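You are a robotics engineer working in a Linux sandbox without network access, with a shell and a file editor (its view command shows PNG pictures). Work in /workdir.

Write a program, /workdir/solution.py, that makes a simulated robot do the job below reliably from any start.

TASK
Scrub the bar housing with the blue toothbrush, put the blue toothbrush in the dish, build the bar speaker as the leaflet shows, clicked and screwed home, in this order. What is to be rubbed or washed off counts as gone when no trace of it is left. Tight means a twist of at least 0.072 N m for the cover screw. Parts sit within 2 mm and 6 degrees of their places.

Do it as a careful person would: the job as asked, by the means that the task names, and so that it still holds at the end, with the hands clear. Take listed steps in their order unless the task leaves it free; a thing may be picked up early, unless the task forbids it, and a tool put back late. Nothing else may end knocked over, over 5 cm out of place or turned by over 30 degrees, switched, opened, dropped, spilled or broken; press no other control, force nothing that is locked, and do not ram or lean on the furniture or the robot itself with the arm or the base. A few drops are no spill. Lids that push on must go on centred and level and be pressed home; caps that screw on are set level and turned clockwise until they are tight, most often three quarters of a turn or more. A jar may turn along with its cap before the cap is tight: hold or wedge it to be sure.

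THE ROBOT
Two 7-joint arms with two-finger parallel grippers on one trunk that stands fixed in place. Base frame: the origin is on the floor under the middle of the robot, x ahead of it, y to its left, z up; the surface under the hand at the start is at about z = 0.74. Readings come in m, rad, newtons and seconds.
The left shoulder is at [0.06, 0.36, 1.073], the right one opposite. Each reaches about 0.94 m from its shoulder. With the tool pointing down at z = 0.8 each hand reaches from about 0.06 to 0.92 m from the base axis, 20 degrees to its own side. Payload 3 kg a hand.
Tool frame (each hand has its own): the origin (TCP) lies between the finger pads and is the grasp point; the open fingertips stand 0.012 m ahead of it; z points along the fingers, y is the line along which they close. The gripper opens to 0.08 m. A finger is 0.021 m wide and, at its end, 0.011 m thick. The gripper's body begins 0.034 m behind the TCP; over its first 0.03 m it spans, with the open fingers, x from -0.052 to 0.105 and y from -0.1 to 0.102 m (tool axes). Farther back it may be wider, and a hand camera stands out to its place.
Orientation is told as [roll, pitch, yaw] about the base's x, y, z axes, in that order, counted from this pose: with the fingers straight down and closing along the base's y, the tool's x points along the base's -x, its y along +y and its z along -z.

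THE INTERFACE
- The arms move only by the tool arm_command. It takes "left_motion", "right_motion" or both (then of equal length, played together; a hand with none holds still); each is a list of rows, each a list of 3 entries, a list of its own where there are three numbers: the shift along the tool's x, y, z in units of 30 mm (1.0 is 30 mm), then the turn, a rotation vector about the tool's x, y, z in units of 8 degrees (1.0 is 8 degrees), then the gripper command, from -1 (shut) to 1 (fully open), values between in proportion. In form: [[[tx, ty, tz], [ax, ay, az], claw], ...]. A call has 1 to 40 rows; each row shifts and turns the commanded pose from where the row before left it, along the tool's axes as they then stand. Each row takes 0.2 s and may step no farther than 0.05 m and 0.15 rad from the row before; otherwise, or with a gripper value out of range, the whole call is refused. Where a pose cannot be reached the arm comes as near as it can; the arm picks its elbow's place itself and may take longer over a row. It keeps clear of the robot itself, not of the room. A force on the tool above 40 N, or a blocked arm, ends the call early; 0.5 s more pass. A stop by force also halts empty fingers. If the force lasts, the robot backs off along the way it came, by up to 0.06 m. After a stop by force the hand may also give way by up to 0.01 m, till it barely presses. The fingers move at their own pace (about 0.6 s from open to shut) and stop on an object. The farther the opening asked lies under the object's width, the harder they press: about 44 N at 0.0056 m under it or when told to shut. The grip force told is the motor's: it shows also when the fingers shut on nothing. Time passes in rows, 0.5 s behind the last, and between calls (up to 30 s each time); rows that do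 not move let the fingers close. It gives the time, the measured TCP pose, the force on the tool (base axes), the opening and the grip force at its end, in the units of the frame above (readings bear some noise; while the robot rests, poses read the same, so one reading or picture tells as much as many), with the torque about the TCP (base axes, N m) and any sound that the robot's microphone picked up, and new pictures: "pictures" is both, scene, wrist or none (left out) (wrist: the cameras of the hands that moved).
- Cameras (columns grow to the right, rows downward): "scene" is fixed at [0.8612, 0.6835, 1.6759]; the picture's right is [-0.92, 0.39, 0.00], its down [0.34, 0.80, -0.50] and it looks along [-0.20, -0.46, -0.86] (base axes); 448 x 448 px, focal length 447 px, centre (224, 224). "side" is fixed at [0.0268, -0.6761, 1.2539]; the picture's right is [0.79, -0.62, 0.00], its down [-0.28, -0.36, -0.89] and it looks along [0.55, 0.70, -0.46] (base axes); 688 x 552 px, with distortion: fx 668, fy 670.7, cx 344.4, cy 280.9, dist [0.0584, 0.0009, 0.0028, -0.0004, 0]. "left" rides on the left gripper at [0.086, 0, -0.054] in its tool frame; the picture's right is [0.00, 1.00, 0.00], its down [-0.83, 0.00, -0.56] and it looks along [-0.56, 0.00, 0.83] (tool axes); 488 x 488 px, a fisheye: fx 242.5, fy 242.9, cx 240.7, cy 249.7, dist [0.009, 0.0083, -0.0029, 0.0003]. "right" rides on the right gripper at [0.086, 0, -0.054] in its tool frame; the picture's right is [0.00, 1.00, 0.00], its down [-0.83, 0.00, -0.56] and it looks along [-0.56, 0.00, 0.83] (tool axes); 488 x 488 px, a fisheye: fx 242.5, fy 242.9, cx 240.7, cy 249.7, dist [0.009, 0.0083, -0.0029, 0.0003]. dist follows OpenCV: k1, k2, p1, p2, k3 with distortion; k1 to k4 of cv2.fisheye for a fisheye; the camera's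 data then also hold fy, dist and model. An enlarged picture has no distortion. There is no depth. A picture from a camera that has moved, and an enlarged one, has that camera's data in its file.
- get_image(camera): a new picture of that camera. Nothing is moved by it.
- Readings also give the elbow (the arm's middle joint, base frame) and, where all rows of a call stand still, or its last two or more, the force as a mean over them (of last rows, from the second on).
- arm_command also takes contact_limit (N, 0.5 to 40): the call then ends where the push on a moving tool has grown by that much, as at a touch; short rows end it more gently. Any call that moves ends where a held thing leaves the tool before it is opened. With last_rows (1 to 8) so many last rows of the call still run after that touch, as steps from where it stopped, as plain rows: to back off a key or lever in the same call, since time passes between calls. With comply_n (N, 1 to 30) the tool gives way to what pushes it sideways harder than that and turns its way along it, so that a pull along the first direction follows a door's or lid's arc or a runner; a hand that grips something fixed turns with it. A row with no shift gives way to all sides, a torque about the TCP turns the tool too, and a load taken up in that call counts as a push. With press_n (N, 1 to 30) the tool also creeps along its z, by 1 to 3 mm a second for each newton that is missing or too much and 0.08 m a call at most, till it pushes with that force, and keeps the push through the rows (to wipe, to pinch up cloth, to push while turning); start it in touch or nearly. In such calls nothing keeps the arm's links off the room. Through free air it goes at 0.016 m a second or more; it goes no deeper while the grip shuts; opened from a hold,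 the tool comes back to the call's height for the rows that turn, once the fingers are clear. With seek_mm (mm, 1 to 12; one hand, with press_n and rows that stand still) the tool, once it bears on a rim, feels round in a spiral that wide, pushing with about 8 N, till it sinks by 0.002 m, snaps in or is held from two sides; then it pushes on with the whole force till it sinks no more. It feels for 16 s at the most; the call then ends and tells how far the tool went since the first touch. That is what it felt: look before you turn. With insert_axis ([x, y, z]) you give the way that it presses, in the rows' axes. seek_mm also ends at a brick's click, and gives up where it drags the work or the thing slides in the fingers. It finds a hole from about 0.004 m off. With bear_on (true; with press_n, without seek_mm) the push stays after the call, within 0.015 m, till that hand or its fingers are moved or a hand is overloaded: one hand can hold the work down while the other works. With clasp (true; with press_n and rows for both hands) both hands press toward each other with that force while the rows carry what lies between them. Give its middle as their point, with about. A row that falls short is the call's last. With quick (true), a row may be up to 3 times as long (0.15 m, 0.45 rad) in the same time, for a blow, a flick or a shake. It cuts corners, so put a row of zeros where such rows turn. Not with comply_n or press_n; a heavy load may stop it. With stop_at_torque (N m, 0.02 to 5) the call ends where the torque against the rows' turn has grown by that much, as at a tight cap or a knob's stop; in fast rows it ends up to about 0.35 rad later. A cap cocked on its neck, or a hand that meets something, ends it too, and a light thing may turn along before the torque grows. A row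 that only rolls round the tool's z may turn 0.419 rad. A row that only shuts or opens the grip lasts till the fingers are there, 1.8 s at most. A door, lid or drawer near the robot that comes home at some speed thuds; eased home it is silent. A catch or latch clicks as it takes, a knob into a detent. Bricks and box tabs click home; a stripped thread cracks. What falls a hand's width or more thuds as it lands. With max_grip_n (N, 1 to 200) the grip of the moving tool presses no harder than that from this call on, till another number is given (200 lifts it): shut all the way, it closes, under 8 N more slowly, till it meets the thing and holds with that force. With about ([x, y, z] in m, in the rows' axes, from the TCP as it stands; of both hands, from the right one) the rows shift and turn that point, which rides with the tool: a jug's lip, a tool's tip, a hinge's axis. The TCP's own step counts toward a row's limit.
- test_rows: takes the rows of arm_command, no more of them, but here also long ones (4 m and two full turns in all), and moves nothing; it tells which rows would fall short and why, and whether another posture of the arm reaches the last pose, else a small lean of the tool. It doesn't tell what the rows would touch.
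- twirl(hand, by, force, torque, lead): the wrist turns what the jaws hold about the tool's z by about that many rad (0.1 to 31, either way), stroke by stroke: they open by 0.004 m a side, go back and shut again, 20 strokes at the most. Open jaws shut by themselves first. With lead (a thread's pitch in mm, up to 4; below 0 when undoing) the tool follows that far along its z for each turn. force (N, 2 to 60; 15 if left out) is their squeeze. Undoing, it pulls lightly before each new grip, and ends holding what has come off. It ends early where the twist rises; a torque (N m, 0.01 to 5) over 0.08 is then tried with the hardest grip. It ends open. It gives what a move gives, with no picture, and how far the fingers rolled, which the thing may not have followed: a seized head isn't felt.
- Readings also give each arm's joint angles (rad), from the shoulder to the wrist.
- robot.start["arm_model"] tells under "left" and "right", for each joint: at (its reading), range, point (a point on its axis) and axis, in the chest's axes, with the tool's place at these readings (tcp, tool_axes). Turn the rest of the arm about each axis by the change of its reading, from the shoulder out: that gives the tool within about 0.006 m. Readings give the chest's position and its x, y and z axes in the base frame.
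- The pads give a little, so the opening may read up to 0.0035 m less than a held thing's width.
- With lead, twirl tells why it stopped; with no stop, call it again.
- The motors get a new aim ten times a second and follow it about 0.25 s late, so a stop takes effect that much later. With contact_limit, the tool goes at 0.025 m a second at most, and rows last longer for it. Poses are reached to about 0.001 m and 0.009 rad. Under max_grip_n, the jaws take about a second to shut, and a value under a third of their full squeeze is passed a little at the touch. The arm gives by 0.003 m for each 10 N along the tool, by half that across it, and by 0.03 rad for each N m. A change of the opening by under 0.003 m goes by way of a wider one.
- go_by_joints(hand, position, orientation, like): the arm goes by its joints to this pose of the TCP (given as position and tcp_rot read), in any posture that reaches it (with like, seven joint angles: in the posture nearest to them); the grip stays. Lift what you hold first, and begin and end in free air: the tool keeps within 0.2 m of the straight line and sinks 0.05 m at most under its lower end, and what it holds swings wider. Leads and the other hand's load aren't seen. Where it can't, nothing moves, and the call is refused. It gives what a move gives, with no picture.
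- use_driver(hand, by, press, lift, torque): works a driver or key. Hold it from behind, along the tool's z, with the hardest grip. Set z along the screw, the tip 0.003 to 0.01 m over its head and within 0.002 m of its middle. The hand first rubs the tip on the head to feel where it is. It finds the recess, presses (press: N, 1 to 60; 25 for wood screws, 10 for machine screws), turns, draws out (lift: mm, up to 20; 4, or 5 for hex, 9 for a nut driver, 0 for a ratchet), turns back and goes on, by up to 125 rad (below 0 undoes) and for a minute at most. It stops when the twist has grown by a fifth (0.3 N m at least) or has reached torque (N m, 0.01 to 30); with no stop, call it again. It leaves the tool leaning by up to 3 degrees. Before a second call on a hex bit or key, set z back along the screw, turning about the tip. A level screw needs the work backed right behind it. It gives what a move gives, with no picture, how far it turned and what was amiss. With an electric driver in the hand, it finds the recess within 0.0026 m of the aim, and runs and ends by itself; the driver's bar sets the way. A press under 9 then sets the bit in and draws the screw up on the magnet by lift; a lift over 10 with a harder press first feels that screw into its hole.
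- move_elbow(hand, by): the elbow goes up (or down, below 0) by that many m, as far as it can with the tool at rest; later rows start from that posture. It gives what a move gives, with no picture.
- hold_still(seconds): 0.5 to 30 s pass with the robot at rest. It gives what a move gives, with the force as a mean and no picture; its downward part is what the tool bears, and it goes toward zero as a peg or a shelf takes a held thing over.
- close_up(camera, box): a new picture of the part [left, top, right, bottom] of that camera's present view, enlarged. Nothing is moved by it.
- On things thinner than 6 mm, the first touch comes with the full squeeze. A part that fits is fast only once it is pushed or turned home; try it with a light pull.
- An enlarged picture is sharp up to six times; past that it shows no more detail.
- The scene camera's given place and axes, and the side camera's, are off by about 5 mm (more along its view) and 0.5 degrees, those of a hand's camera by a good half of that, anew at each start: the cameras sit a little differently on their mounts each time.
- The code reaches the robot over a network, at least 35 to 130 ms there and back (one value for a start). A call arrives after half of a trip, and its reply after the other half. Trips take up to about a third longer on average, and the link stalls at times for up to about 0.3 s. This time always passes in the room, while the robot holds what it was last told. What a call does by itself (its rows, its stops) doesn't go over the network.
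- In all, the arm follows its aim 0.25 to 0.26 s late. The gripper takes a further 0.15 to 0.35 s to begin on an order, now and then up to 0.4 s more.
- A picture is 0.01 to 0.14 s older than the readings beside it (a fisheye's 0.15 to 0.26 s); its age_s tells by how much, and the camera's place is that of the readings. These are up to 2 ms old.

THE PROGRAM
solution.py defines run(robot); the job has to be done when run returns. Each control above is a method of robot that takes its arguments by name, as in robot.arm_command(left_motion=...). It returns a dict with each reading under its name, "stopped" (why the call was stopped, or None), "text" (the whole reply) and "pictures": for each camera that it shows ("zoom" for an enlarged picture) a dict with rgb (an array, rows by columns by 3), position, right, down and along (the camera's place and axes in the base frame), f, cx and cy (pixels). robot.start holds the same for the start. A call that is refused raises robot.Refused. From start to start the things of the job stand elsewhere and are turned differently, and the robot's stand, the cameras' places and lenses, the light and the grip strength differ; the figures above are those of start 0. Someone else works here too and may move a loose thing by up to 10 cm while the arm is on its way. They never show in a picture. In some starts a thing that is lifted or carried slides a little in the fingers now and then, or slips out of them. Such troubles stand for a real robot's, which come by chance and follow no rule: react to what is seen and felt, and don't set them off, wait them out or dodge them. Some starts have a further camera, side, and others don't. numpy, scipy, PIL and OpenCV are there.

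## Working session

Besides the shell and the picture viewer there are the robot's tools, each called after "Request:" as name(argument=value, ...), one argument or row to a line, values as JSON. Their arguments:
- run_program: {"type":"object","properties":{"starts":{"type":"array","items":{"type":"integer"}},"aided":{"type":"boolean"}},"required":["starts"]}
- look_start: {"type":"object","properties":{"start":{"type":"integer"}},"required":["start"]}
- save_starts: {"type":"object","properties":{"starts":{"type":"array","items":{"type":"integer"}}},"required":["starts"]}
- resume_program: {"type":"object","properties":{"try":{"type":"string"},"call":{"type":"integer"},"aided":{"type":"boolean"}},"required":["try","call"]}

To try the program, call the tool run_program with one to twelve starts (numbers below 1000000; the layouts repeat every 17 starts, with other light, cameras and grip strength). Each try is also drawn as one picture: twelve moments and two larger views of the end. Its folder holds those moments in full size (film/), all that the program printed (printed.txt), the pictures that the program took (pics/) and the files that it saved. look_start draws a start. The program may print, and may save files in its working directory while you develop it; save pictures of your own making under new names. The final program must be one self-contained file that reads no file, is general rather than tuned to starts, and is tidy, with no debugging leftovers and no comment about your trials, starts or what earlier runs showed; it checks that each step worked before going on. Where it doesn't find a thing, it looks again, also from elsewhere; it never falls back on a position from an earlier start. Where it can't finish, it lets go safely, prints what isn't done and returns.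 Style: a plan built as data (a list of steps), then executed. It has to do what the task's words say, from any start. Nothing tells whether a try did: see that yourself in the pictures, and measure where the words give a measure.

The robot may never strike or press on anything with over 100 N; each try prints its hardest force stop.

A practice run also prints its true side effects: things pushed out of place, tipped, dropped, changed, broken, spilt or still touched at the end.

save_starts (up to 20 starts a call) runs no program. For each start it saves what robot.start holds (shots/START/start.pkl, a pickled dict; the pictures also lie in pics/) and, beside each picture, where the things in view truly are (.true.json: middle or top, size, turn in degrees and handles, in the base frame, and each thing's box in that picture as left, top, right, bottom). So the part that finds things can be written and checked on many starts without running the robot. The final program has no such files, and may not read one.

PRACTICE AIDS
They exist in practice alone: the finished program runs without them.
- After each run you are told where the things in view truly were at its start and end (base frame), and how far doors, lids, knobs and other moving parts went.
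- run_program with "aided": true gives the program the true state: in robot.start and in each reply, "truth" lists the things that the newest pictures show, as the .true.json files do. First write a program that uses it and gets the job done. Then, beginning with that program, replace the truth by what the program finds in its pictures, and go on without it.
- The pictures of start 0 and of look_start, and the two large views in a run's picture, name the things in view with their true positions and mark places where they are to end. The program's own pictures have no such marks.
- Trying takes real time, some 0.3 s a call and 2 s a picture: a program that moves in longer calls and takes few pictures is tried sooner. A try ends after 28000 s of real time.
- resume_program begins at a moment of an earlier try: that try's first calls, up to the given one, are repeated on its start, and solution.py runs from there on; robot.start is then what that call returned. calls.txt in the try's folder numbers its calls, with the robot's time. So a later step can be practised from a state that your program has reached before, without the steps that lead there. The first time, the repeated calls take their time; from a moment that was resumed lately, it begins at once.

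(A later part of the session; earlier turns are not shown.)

```bash
cd /workdir; wc -l src/*; cat dev/build.sh; cat dev/go
```

```text
  180 src/1_geometry.py
  197 src/2_things.py
   53 src/3_relief.py
  422 src/4_vision.py
  193 src/5_arms.py
  137 src/6_plans.py
  337 src/7_bench.py
  265 src/8_job.py
 1784 total
#!/bin/bash
# joins the source parts into dev/main.py
cd /workdir/src; python3 - <<'P'
import glob
open('/workdir/dev/main.py','w').write('\n\n'.join(open(f).read() for f in sorted(glob.glob('[0-9]_*.py'))))
P
#!/bin/bash
# go "wrap.run arguments": writes the dev stub ; go RUN STEP "more args": resume stub, prints try and call
bash /workdir/dev/build.sh
if [ $# -ge 2 ]; then d=$(ls -d /workdir/runs/$1*); f=$d/s$(printf %02d $2).pkl; a="state='$f',$3"
python3 -c "
import sys; sys.path.insert(0,'/workdir/dev'); import wrap,pickle; print('$(basename $d)','call',pickle.load(open('$f','rb'))[2])"
else a="$1"; python3 -c "import sys; sys.path.insert(0,'/workdir/dev'); import wrap"; fi
printf "import sys; sys.path.insert(0,'/workdir/dev')\nimport wrap\ndef run(robot): wrap.run(robot,$a)\n" > /workdir/solution.py
```

```bash
cd /workdir; cat src/1_geometry.py src/2_things.py
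```

```text
"""Scrub the bar housing, put the toothbrush in the dish, and build the bar speaker.

Every thing has a model made of convex solids. The models serve to find the things in the pictures of the hand
cameras, to measure their poses by their edges, and to keep the hands clear of them. The job is the list PLAN.
Lengths are in mm, angles in degrees and forces in N; poses are 4 x 4 matrices in the base frame.
"""
import re
from dataclasses import dataclass, field, replace
from functools import cache, cached_property
from itertools import combinations, product

import cv2
import numpy as np
from numpy.linalg import inv, norm
from scipy.spatial import ConvexHull
from scipy.spatial.transform import Rotation

TABLE = 740.0
UP = np.array([0.0, 0.0, 1.0])
CREASE = 40  # a sharper bend between two faces shows as a line


# ---------------------------------------------------------------------------------------------------------------------
# Geometry

def frame(position=(0, 0, 0), axes=np.eye(3)):
    result = np.eye(4)
    result[:3, :3], result[:3, 3] = axes, position
    return result


def pose(x=0, y=0, z=0, roll=0, pitch=0, yaw=0):
    return frame((x, y, z), Rotation.from_euler("xyz", [roll, pitch, yaw], degrees=True).as_matrix())


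def carried(by, points):
    """Points of the frame `by`, told in its parent frame; `by` may be a stack of frames."""
    by = np.asarray(by)
    moved = np.asarray(points) @ np.swapaxes(by[..., :3, :3], -1, -2)
    return moved + (by[:3, 3] if by.ndim == 2 else by[..., None, :3, 3])


def nudged(start, change):
    """A pose shifted by change[:3] and turned about its own origin by the rotation vector change[3:]."""
    change = np.array(change, float)
    result = np.tile(start, change.shape[:-1] + (1, 1))
    result[..., :3, :3] = Rotation.from_rotvec(change[..., 3:], degrees=True).as_matrix() @ start[:3, :3]
    result[..., :3, 3] += change[..., :3]
    return result


def change_between(start, end):
    turn = Rotation.from_matrix(end[:3, :3] @ start[:3, :3].T).as_rotvec(degrees=True)
    return np.r_[end[:3, 3] - start[:3, 3], turn]


def raised(start, height):
    return frame(UP * height) @ start


def unit(vectors):
    return vectors / np.maximum(norm(vectors, axis=-1, keepdims=True), 1e-9)


def angle_between(a, b):
    return np.degrees(np.arccos(np.clip((unit(a) * unit(b)).sum(-1), -1, 1)))


def lots(count, columns=1):
    """Evenly spread numbers between 0 and 1."""
    return np.arange(count)[:, None] * np.sqrt([2, 3, 5, 7, 11, 13][:columns]) % 1


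class Solid:
    """A convex body of one colour: the hull of some points. An unlined one shows no creases."""

    def __init__(self, points, colour=None, lined=True):
        hull = ConvexHull(np.array(points, float))
        self.colour, self.lined = colour, lined
        self.corners = hull.points[hull.vertices]
        self.triangles, self.normals = hull.points[hull.simplices], hull.equations[:, :3]
        self.planes, face = np.unique(hull.equations.round(5) + 0.0, axis=0, return_inverse=True)
        self.edges = np.array([[*np.delete(self.triangles[i], k, axis=0), self.normals[i], self.normals[j]]
                               for i, neighbours in enumerate(hull.neighbors) for k, j in enumerate(neighbours)
                               if j > i and face[i] != face[j]])
        self.edges = self.edges[lined | (angle_between(self.edges[:, 2], self.edges[:, 3]) < CREASE)]


def circle(radius, z, at=(0, 0), span=(0, 360)):
    steps = max(2, round((span[1] - span[0]) / (10 if radius > 12 else 20)))
    angles = np.radians(np.linspace(*span, steps + 1))
    radius = radius * (1 + (angles[1] - angles[0]) ** 2 / 10)
    return np.c_[at[0] + radius * np.cos(angles), at[1] + radius * np.sin(angles), np.full(steps + 1, z)]


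def oblong(half, z, at=(0, 0), corner=0):
    """The closed outline of a level rectangle, with rounded corners if `corner` gives their radius."""
    signs = [(1, 1), (-1, 1), (-1, -1), (1, -1)]
    centres = [np.add(at, np.multiply(sign, np.subtract(half, corner))) for sign in signs]
    points = np.vstack([circle(corner, z, centre, (90 * k, 90 * k + 90)) if corner else [[*centre, z]]
                        for k, centre in enumerate(centres)])
    return np.vstack([points, points[:1]])


def drum(radius, heights, colour, at=(0, 0), top_radius=None, lined=True):
    return Solid(np.vstack([circle(radius, heights[0], at), circle(top_radius or radius, heights[1], at)]),
                 colour, lined)


def block(half, heights, colour, at=(0, 0), corner=0, lined=True):
    return Solid(np.vstack([oblong(half, z, at, corner) for z in heights]), colour, lined)


def pillow(half, heights, rounding, colour):
    """A block with all its edges rounded."""
    return Solid(np.vstack([oblong(np.subtract(half, rounding * (1 - np.cos(angle))), z, corner=rounding * np.cos(angle))
                            for angle in np.radians([0, 28, 56, 84]) for sag in [rounding * (1 - np.sin(angle))]
                            for z in (heights[0] + sag, heights[1] - sag)]), colour)


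def line(points, facing=UP):
    """A line drawn on a surface."""
    return np.array([[a, b, facing, facing] for a, b in zip(points[:-1], points[1:])], float)


class Shape:
    """Solids and lines in one frame, with sample points along their edges and on their skin."""

    def __init__(self, *pieces):
        self.solids = [piece for piece in pieces if isinstance(piece, Solid)]
        self.lines = [piece for piece in pieces if not isinstance(piece, Solid)]
        self.corners = np.vstack([solid.corners for solid in self.solids])
        self.middle = (self.corners.min(0) + self.corners.max(0)) / 2
        self.radius = norm(self.corners - self.middle, axis=1).max()
        self.planes = np.vstack([solid.planes for solid in self.solids])
        self.firsts = np.cumsum([0] + [len(solid.planes) for solid in self.solids[:-1]])

    @cached_property
    def edges(self):
        """Per sample: point, direction, the normals of both sides, length, whether it is a crease, and a lot."""
        edges = np.vstack([solid.edges for solid in self.solids] + self.lines)
        lengths = norm(edges[:, 1] - edges[:, 0], axis=1)
        counts = np.ceil(lengths / 1.2).astype(int)
        share = np.concatenate([(np.arange(count) + 0.5) / count for count in counts if count])
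        start, end, left, right = np.repeat(edges, counts, axis=0).transpose(1, 0, 2)
        bend = angle_between(left, right)
        return (start + (end - start) * share[:, None], unit(end - start), left, right,
                np.repeat(lengths / np.maximum(counts, 1), counts), (bend > CREASE) | (bend < 0.01),
                lots(len(share))[:, 0])

    @cached_property
    def skin(self):
        """Per sample: point, normal and the number of its solid."""
        triangles = np.vstack([solid.triangles for solid in self.solids])
        areas = np.cumsum(norm(np.cross(triangles[:, 1] - triangles[:, 0], triangles[:, 2] - triangles[:, 0]), axis=1))
        lot = lots(900, 3)
        chosen = np.searchsorted(areas, lot[:, 0] * areas[-1])
        weights = np.diff(np.sort(lot[:, 1:], axis=1), prepend=0, append=1)
        points = (triangles[chosen] * weights[..., None]).sum(1)
        normals = np.vstack([solid.normals for solid in self.solids])[chosen]
        owner = np.repeat(np.arange(len(self.solids)), [len(solid.triangles) for solid in self.solids])[chosen]
        bare = self.gap(points + 0.05 * normals) > 0
        return points[bare], normals[bare], owner[bare]

    def gap(self, points):
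        return np.maximum.reduceat(points @ self.planes[:, :3].T + self.planes[:, 3], self.firsts, axis=-1).min(-1)

    def hides(self, points, eye):
        """Which of the points the shape hides from the eye."""
        rays = eye - points
        along = np.clip(((self.middle - points) * rays).sum(1) / (rays * rays).sum(1), 0, 1)
        result = norm(points + rays * along[:, None] - self.middle, axis=1) < self.radius
        if result.any():
            here = (points[result] @ self.planes[:, :3].T + self.planes[:, 3] + 0.15).astype(np.float32)
            rise = (self.planes[:, :3] @ eye + self.planes[:, 3] + 0.15).astype(np.float32) - here
            crossing = -here / np.where(rise == 0, 1e-9, rise)
            enters = np.maximum.reduceat(np.where(rise < 0, crossing, 0), self.firsts, axis=1)
            leaves = np.minimum.reduceat(np.where(rise < 0, 1, crossing), self.firsts, axis=1)
            result[result] = (np.maximum(enters, 0) < np.minimum(leaves, 1)).any(1)
        return result
# ---------------------------------------------------------------------------------------------------------------------
# The things. Each stands upright on z = 0 of its frame, turned as it belongs in the housing, whose length is along y.

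# Ranges of red and blue against green and of brightness, as logarithms, with the mat's own taken off.
COLOURS = {
    "mat": [(-0.04, 0.05), (-0.04, 0.04), (-1.3, 0.5)],
    "tan": [(0.27, 0.44), (-0.54, -0.28), (-1.2, 0.3)],
    "dark": [(0.09, 0.25), (-0.16, -0.04), (-3.0, -0.55)],
    "grey": [(0.11, 0.18), (-0.12, -0.06), (-1.0, 0.05)],
    "white": [(0.10, 0.20), (-0.22, -0.09), (-0.4, 0.9)],
    "steel": [(0.07, 0.19), (-0.17, -0.04), (-1.0, 0.9)],
    "red": [(0.5, 1.7), (-0.35, 0.0), (-2.2, 0.2)],
    "green": [(-0.7, 0.0), (-0.66, -0.2), (-1.7, 0.2)],
    "purple": [(0.24, 0.7), (0.18, 0.8), (-1.5, 0.3)],
    "blue": [(-0.7, -0.03), (0.14, 0.8), (-1.7, 0.2)],
    "yellow": [(0.3, 0.5), (-1.5, -0.75), (-1.4, 0.2)],
}
SIGNS = (-1, 1)
QUARTERS = list(product(SIGNS, SIGNS))
ALONG_X, ALONG_Y, ANY_YAW = (90, 270), (0, 180), tuple(range(0, 360, 15))


@dataclass(frozen=True)
class Grip:
    """How the pads take a thing from above: over which points, with which yaws, and how far down, best first."""
    tops: tuple
    width: float
    yaws: tuple
    bites: tuple
    tilts: tuple = (0, 10, -10, 20, -20, 30, -30, 38, -38, 45, -45, 51, -51)
    force: float = 200


@dataclass(eq=False)
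class Kind:
    name: str
    shape: Shape
    turns: int = 1  # how many times in a full turn about its z it is the same; 24 stands for round
    grip: Grip = None
    rests: tuple = (pose(),)  # the ways in which it may lie
    least: float = 0.3  # the quality that a fit must have
    swing: float = None  # the most that it is turned, if only one of its ways round counts
    lookalikes: tuple = ()  # yaws at which it looks nearly the same


@dataclass(eq=False)
class Body:
    kind: Kind
    pose: np.ndarray
    views: tuple = ()  # the pictures that showed it where it now is

    @property
    def shape(self):
        return self.kind.shape

    @property
    def middle(self):
        return carried(self.pose, self.shape.middle)

    @property
    def corners(self):
        return carried(self.pose, self.shape.corners)

    def gap(self, points):
        return self.shape.gap(carried(inv(self.pose), points))

    def hides(self, points, eye):
        back = inv(self.pose)
        return self.shape.hides(carried(back, points), carried(back, eye))


SCREW_PLACES = [(38.5 * i, 181 * j) for i, j in QUARTERS]
BOARD_PINS = [(0, -29), (-19, 29), (19, 29)]
FLOOR, RIM = 12.5, 35.0


def housing_shape():
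    pieces = [block((47.8, 199.7), (9, FLOOR), "dark", lined=False), line(oblong((45.4, 197.3), FLOOR)),
              line(oblong((47.8, 199.7), RIM)), line(oblong((45.4, 197.3), RIM)),
              drum(20.7, (FLOOR, 19), "dark"), *(line(circle(radius, 19)) for radius in (18.7, 12.4, 10.5))]
    for side in SIGNS:
        pieces += [block((1.2, 199.7), (9, RIM), "dark", (46.6 * side, 0), lined=False),
                   block((47.8, 1.2), (9, RIM), "dark", (0, 198.5 * side), lined=False),
                   drum(7.5, (FLOOR, 22.5), "dark", (0, 181 * side), 6.7), line(circle(5.45, 22.5, (0, 181 * side))),
                   block((1.25, 12), (11, 21), "dark", (34.15 * side, 56))]
    for i, j in QUARTERS:
        post = (0, 118 * j + 36 * i)
        rib = [circle(radius, 24.4, span=(25, 65)) * (i, j, 1) for radius in (31.1, 33)]
        pieces += [drum(4.9, (11, 30.8), "dark", post), drum(2.45, (30.8, 39), "dark", post),
                   block((5.85, 1.25), (11, 21), "dark", (29.55 * i, 56 + 13.3 * j))]
        for seat in (np.array([0, 118 * side, 0]) for side in SIGNS):
            pieces += [Solid(np.vstack([*rib, *(arc * (1, 1, 0.5) for arc in rib)]) + seat, "dark", lined=False),
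                       line(np.vstack([rib[0], rib[1][::-1], rib[0][:1]]) + seat)]
    for at in SCREW_PLACES:
        pieces += [drum(5.45, (11, RIM), "dark", at), line(circle(2.65, RIM, at))]
    for at in BOARD_PINS:
        pieces += [drum(3.3, (11, 25.6), "dark", at), drum(1.55, (25.6, 31.2), "dark", at)]
    return Shape(*pieces)


def driver_shape():
    window = np.vstack([circle(25.15, 8.5, span=(-25, 25)), circle(19.6, 10.6, span=(-25, 25))[::-1]])
    windows = [carried(pose(yaw=yaw), window) for yaw in (0, 90, 180, 270)]
    return Shape(drum(28.95, (2.95, 3.15), "white"), drum(24.9, (0, 8.2), "steel", lined=False),
                 drum(25, (8.2, 10.4), "steel", top_radius=19.3, lined=False),
                 *(Solid(np.vstack([corners, corners - 0.2 * UP]), "dark") for corners in windows),
                 drum(17.95, (10.4, 16.3), "steel", lined=False), drum(17.95, (16.3, 23.6), "dark", lined=False),
                 drum(16.65, (23.6, 25.85), "white"), block((1.2, 9.2), (10.8, 16.85), "white", (22.8, 0)))


def brush_shape():
    """The brush lies along y with its head at -y and its bristles down; its axis is at z = 12."""
    profile = [(-62, 2.7, 2.3), (-42, 2.7, 2.4), (-20, 4.2, 3.5), (2, 6.4, 5.4), (16, 6.3, 5.4), (28, 5.6, 4.6),
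               (58, 6.6, 5.6), (78, 6.3, 5.4), (88, 4.8, 4.0), (95.5, 1.5, 1.2)]
    rings = [circle(1, 0)[:, [0, 2, 1]] * (wide, 0, high) + (0, y, 12) for y, wide, high in profile]
    head = [(side * x, y, z) for side in SIGNS for z in (9.6, 14.2)
            for x, y in [(2.7, -61), (6.2, -69), (6.2, -89.5), (3.7, -93.5)]]
    return Shape(*(Solid(np.vstack(pair), "blue" if k in (3, 6) else "white", lined=False)
                   for k, pair in enumerate(zip(rings, rings[1:]))),
                 Solid(head, "white"), block((5, 11.5), (0, 9.6), "steel", (0, -80)))


def electric_driver_shape():
    """The bit's tip is at z = 0."""
    arm = [(5.1, 1.15), (1.15, 1.15), (1.15, 5.1)]
    cross = [(i * x, j * y, 220) for i, j in [(1, 1), (-1, 1), (-1, -1), (1, -1)] for x, y in arm[::i * j]]
    panel = oblong((13.2, 36.6), 0, (0, 152.6))[:, [0, 2, 1]]
    return Shape(pillow((20.65, 20.65), (112, 220), 5, "blue"), line(cross + cross[:1]),
                 *(line(panel + (0, 20.7 * side, 0), (0, side, 0)) for side in SIGNS),
                 Solid(np.vstack([circle(14.2, 112), circle(14.2, 93), circle(7, 86)]), "dark", lined=False),
                 Solid(np.vstack([circle(3.3, 86), circle(3.3, 7), circle(0.8, 0)]), lined=False),
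                 block((9, 4), (98.2, 106.2), "red", (-22, 0)))


HOUSING = Kind("housing", housing_shape(), least=0.2)
NEST = Kind("nest", Shape(
    block((67.8, 221.8), (0, 7.2), "tan"), *(block((8, 149.7), (7.2, 21.4), "tan", (57.7 * side, 0)) for side in SIGNS),
    *(block((29.7, 9), (7.2, 21.4), "tan", (0, 210.9 * side)) for side in SIGNS)))
FULL_NEST = Kind("housing in its nest", Shape(
    *NEST.shape.solids, block((47.8, 199.7), (7.2, RIM), "dark", lined=False), line(oblong((47.8, 199.7), RIM))), 2)
BATTERY = Kind("battery", Shape(pillow((31.8, 11), (0, 18), 3, "purple")), 2,
               Grip([(x, 0, 15) for x in (0, 16, -16, 22, -22)], 22, ALONG_Y, (8, 6, 4)))
GASKET = Kind("gasket", Shape(
    *(Solid(np.vstack([circle(radius, z, span=(start, start + 20)) for radius in (23.9, 29) for z in (0, 5)]), "grey",
            lined=False) for start in range(0, 360, 20)),
    *(line(circle(radius, z)) for radius in (23.5, 29) for z in (0, 5))), 24, Grip([(0, 0, 5)], 58, ANY_YAW, (4.2,)))
DRIVER = Kind("driver", driver_shape(), 1, Grip([(0, 0, 22.8)], 36, ANY_YAW, (8, 6)), lookalikes=(0, 90, 180, 270))
BOARD = Kind("main board", Shape(
    block((25, 35), (0, 1.6), "green"), block((8, 9.75), (1.6, 14.8), "steel", (-9.1, 10)),
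    block((5.1, 9.55), (1.6, 9), "white", (11, -8)), line(oblong((2.05, 6.6), 9, (11, -8))),
    *(line(circle(radius, 1.6, at)) for at in BOARD_PINS for radius in (2, 3.15))), 1,
    Grip([(-9.1, 13, 14.8), (-9.1, 10, 14.8)], 16, ALONG_X, (9, 6.5, 4.5)))
PLUG = Kind("blue plug", Shape(block((5.95, 10.95), (6, 19.4), "blue"), block((1.8, 6), (0, 6), None),
                               block((3.9, 7), (19.4, 19.6), None)), 2,
            Grip([(0, 0, 19.4)], 22, ALONG_Y, (10, 7)), rests=(pose(), pose(pitch=90)))
CLAMP = Kind("clamp", Shape(block((7.9, 43), (13.8, 21.8), "white"),
                            *(drum(6.1, (0, 13.8), "steel", (0, 36 * side)) for side in SIGNS)), 2,
             Grip([(0, y, 21.8) for y in (0, 15, -15)], 16, ALONG_X, (7, 5)))
TUBE = Kind("bass tube", Shape(drum(11.45, (0, 31), "red"), line(circle(9.5, 31))), 24,
            Grip([(0, 0, 31)], 23, ANY_YAW, (12, 8)), rests=(pose(), pose(roll=90)))
COVER = Kind("cover", Shape(
    block((47.9, 200), (4.3, 6.7), "dark"), block((27.85, 200), (6.7, 27.3), "dark"),
    block((15, 30), (27.3, 27.4), "white"), block((45, 197), (0, 4.3), None, lined=False),
    *(line(circle(3.4, 6.7, at)) for at in SCREW_PLACES), *(line(circle(4.4, 27.3, (0, 181 * side))) for side in SIGNS),
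    *(line(oblong((17, 1.28), 27.3, (0, side * y))) for side in SIGNS for y in range(75, 146, 7))), 1,
    Grip([(0, 0, 27.3)], 55.7, ALONG_X, (15, 11)), swing=90)
FOOT = Kind("rubber foot", Shape(
    Solid(np.vstack([circle(8.9, 5.9), circle(8.9, 13.9), circle(7.95, 15.1)]), "grey"),
    Solid(np.vstack([circle(3.9, 5.9), circle(3.9, 0.8), circle(2.8, 0)]), "grey")), 24,
    Grip([(0, 0, 14.5)], 18, ANY_YAW, (7.5, 5.5, 3.5)), rests=(pose(), pose(roll=90), pose(roll=44)))
SCREW = Kind("screw", Shape(Solid(np.vstack([circle(4.45, 9.7), circle(4.45, 12.7), circle(3.6, 13.8)]), "steel"),
                            drum(2.45, (0, 9.7), "steel"), line(circle(2.9, 13.8))), 24,
             Grip([(0, 0, 13.8)], 9, ANY_YAW, (5, 3.8), force=20), rests=(pose(), pose(roll=79)))
BRUSH = Kind("toothbrush", brush_shape(), 1, Grip([(0, 22, 16)], 12.5, (270,), (13.5, 10), tilts=(-20, -12, -4)))
DISH = Kind("dish", Shape(
    block((32, 117), (0, 4), "white", corner=11, lined=False), line(oblong((35, 120), 16, corner=14)),
    *(block((2, 110), (0, 16), "white", (33 * side, 0), lined=False) for side in SIGNS),
    *(block((28, 2), (0, 16), "white", (0, 118 * side), lined=False) for side in SIGNS)), 2)
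ELECTRIC_DRIVER = Kind("electric driver", electric_driver_shape(), 1,
                       Grip([(0, 0, 220)], 41.3, ALONG_X, (41,), tilts=(0,)))
TOOL_BLOCK = Kind("tool block", Shape(block((35, 95), (0, 70), "tan"),
                                      *(line(circle(4.8, 70, (0, 42 * side))) for side in SIGNS)), 2, least=0.18)
HAND_DRIVER = Kind("hand driver", Shape(Solid(np.vstack([circle(11, 84), circle(16, 175), circle(11, 191)]), "yellow"),
                                        drum(3.3, (0, 84), None)), 24)
LEAFLET = Kind("leaflet", Shape(Solid([(x, 210 * side, z) for side in SIGNS
                                       for x, z in [(0, 0), (150, 287), (150, 286), (0.5, 0)]], "white")), least=0.2, swing=25)

PALM = Kind("palm", Shape(block((22, 103), (-112, -34), None), block((12, 16), (-80, -42), None, at=(-39, 0))))
FINGER = Kind("finger", Shape(
    block((9, 6), (-5.5, 12), None, at=(0, 6)),
    Solid([(x, y, z) for x in (-10.5, 10.5) for y, z in [(0, -5.5), (13, -5.5), (25, -21), (25, -34), (4, -34)]])))
MOUNT = frame((86, 0, -54), np.array([[0, 1, 0], [-0.8268, 0, -0.5625], [-0.5625, 0, 0.8268]]).T)
MOUNT_SPREAD = (2, 2, 4, 0.3, 0.3, 0.3)


def hand_bodies(tool, opening):
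    return [Body(PALM, tool), *(Body(FINGER, tool @ pose(yaw=yaw) @ pose(y=opening / 2)) for yaw in (0, 180))]
```

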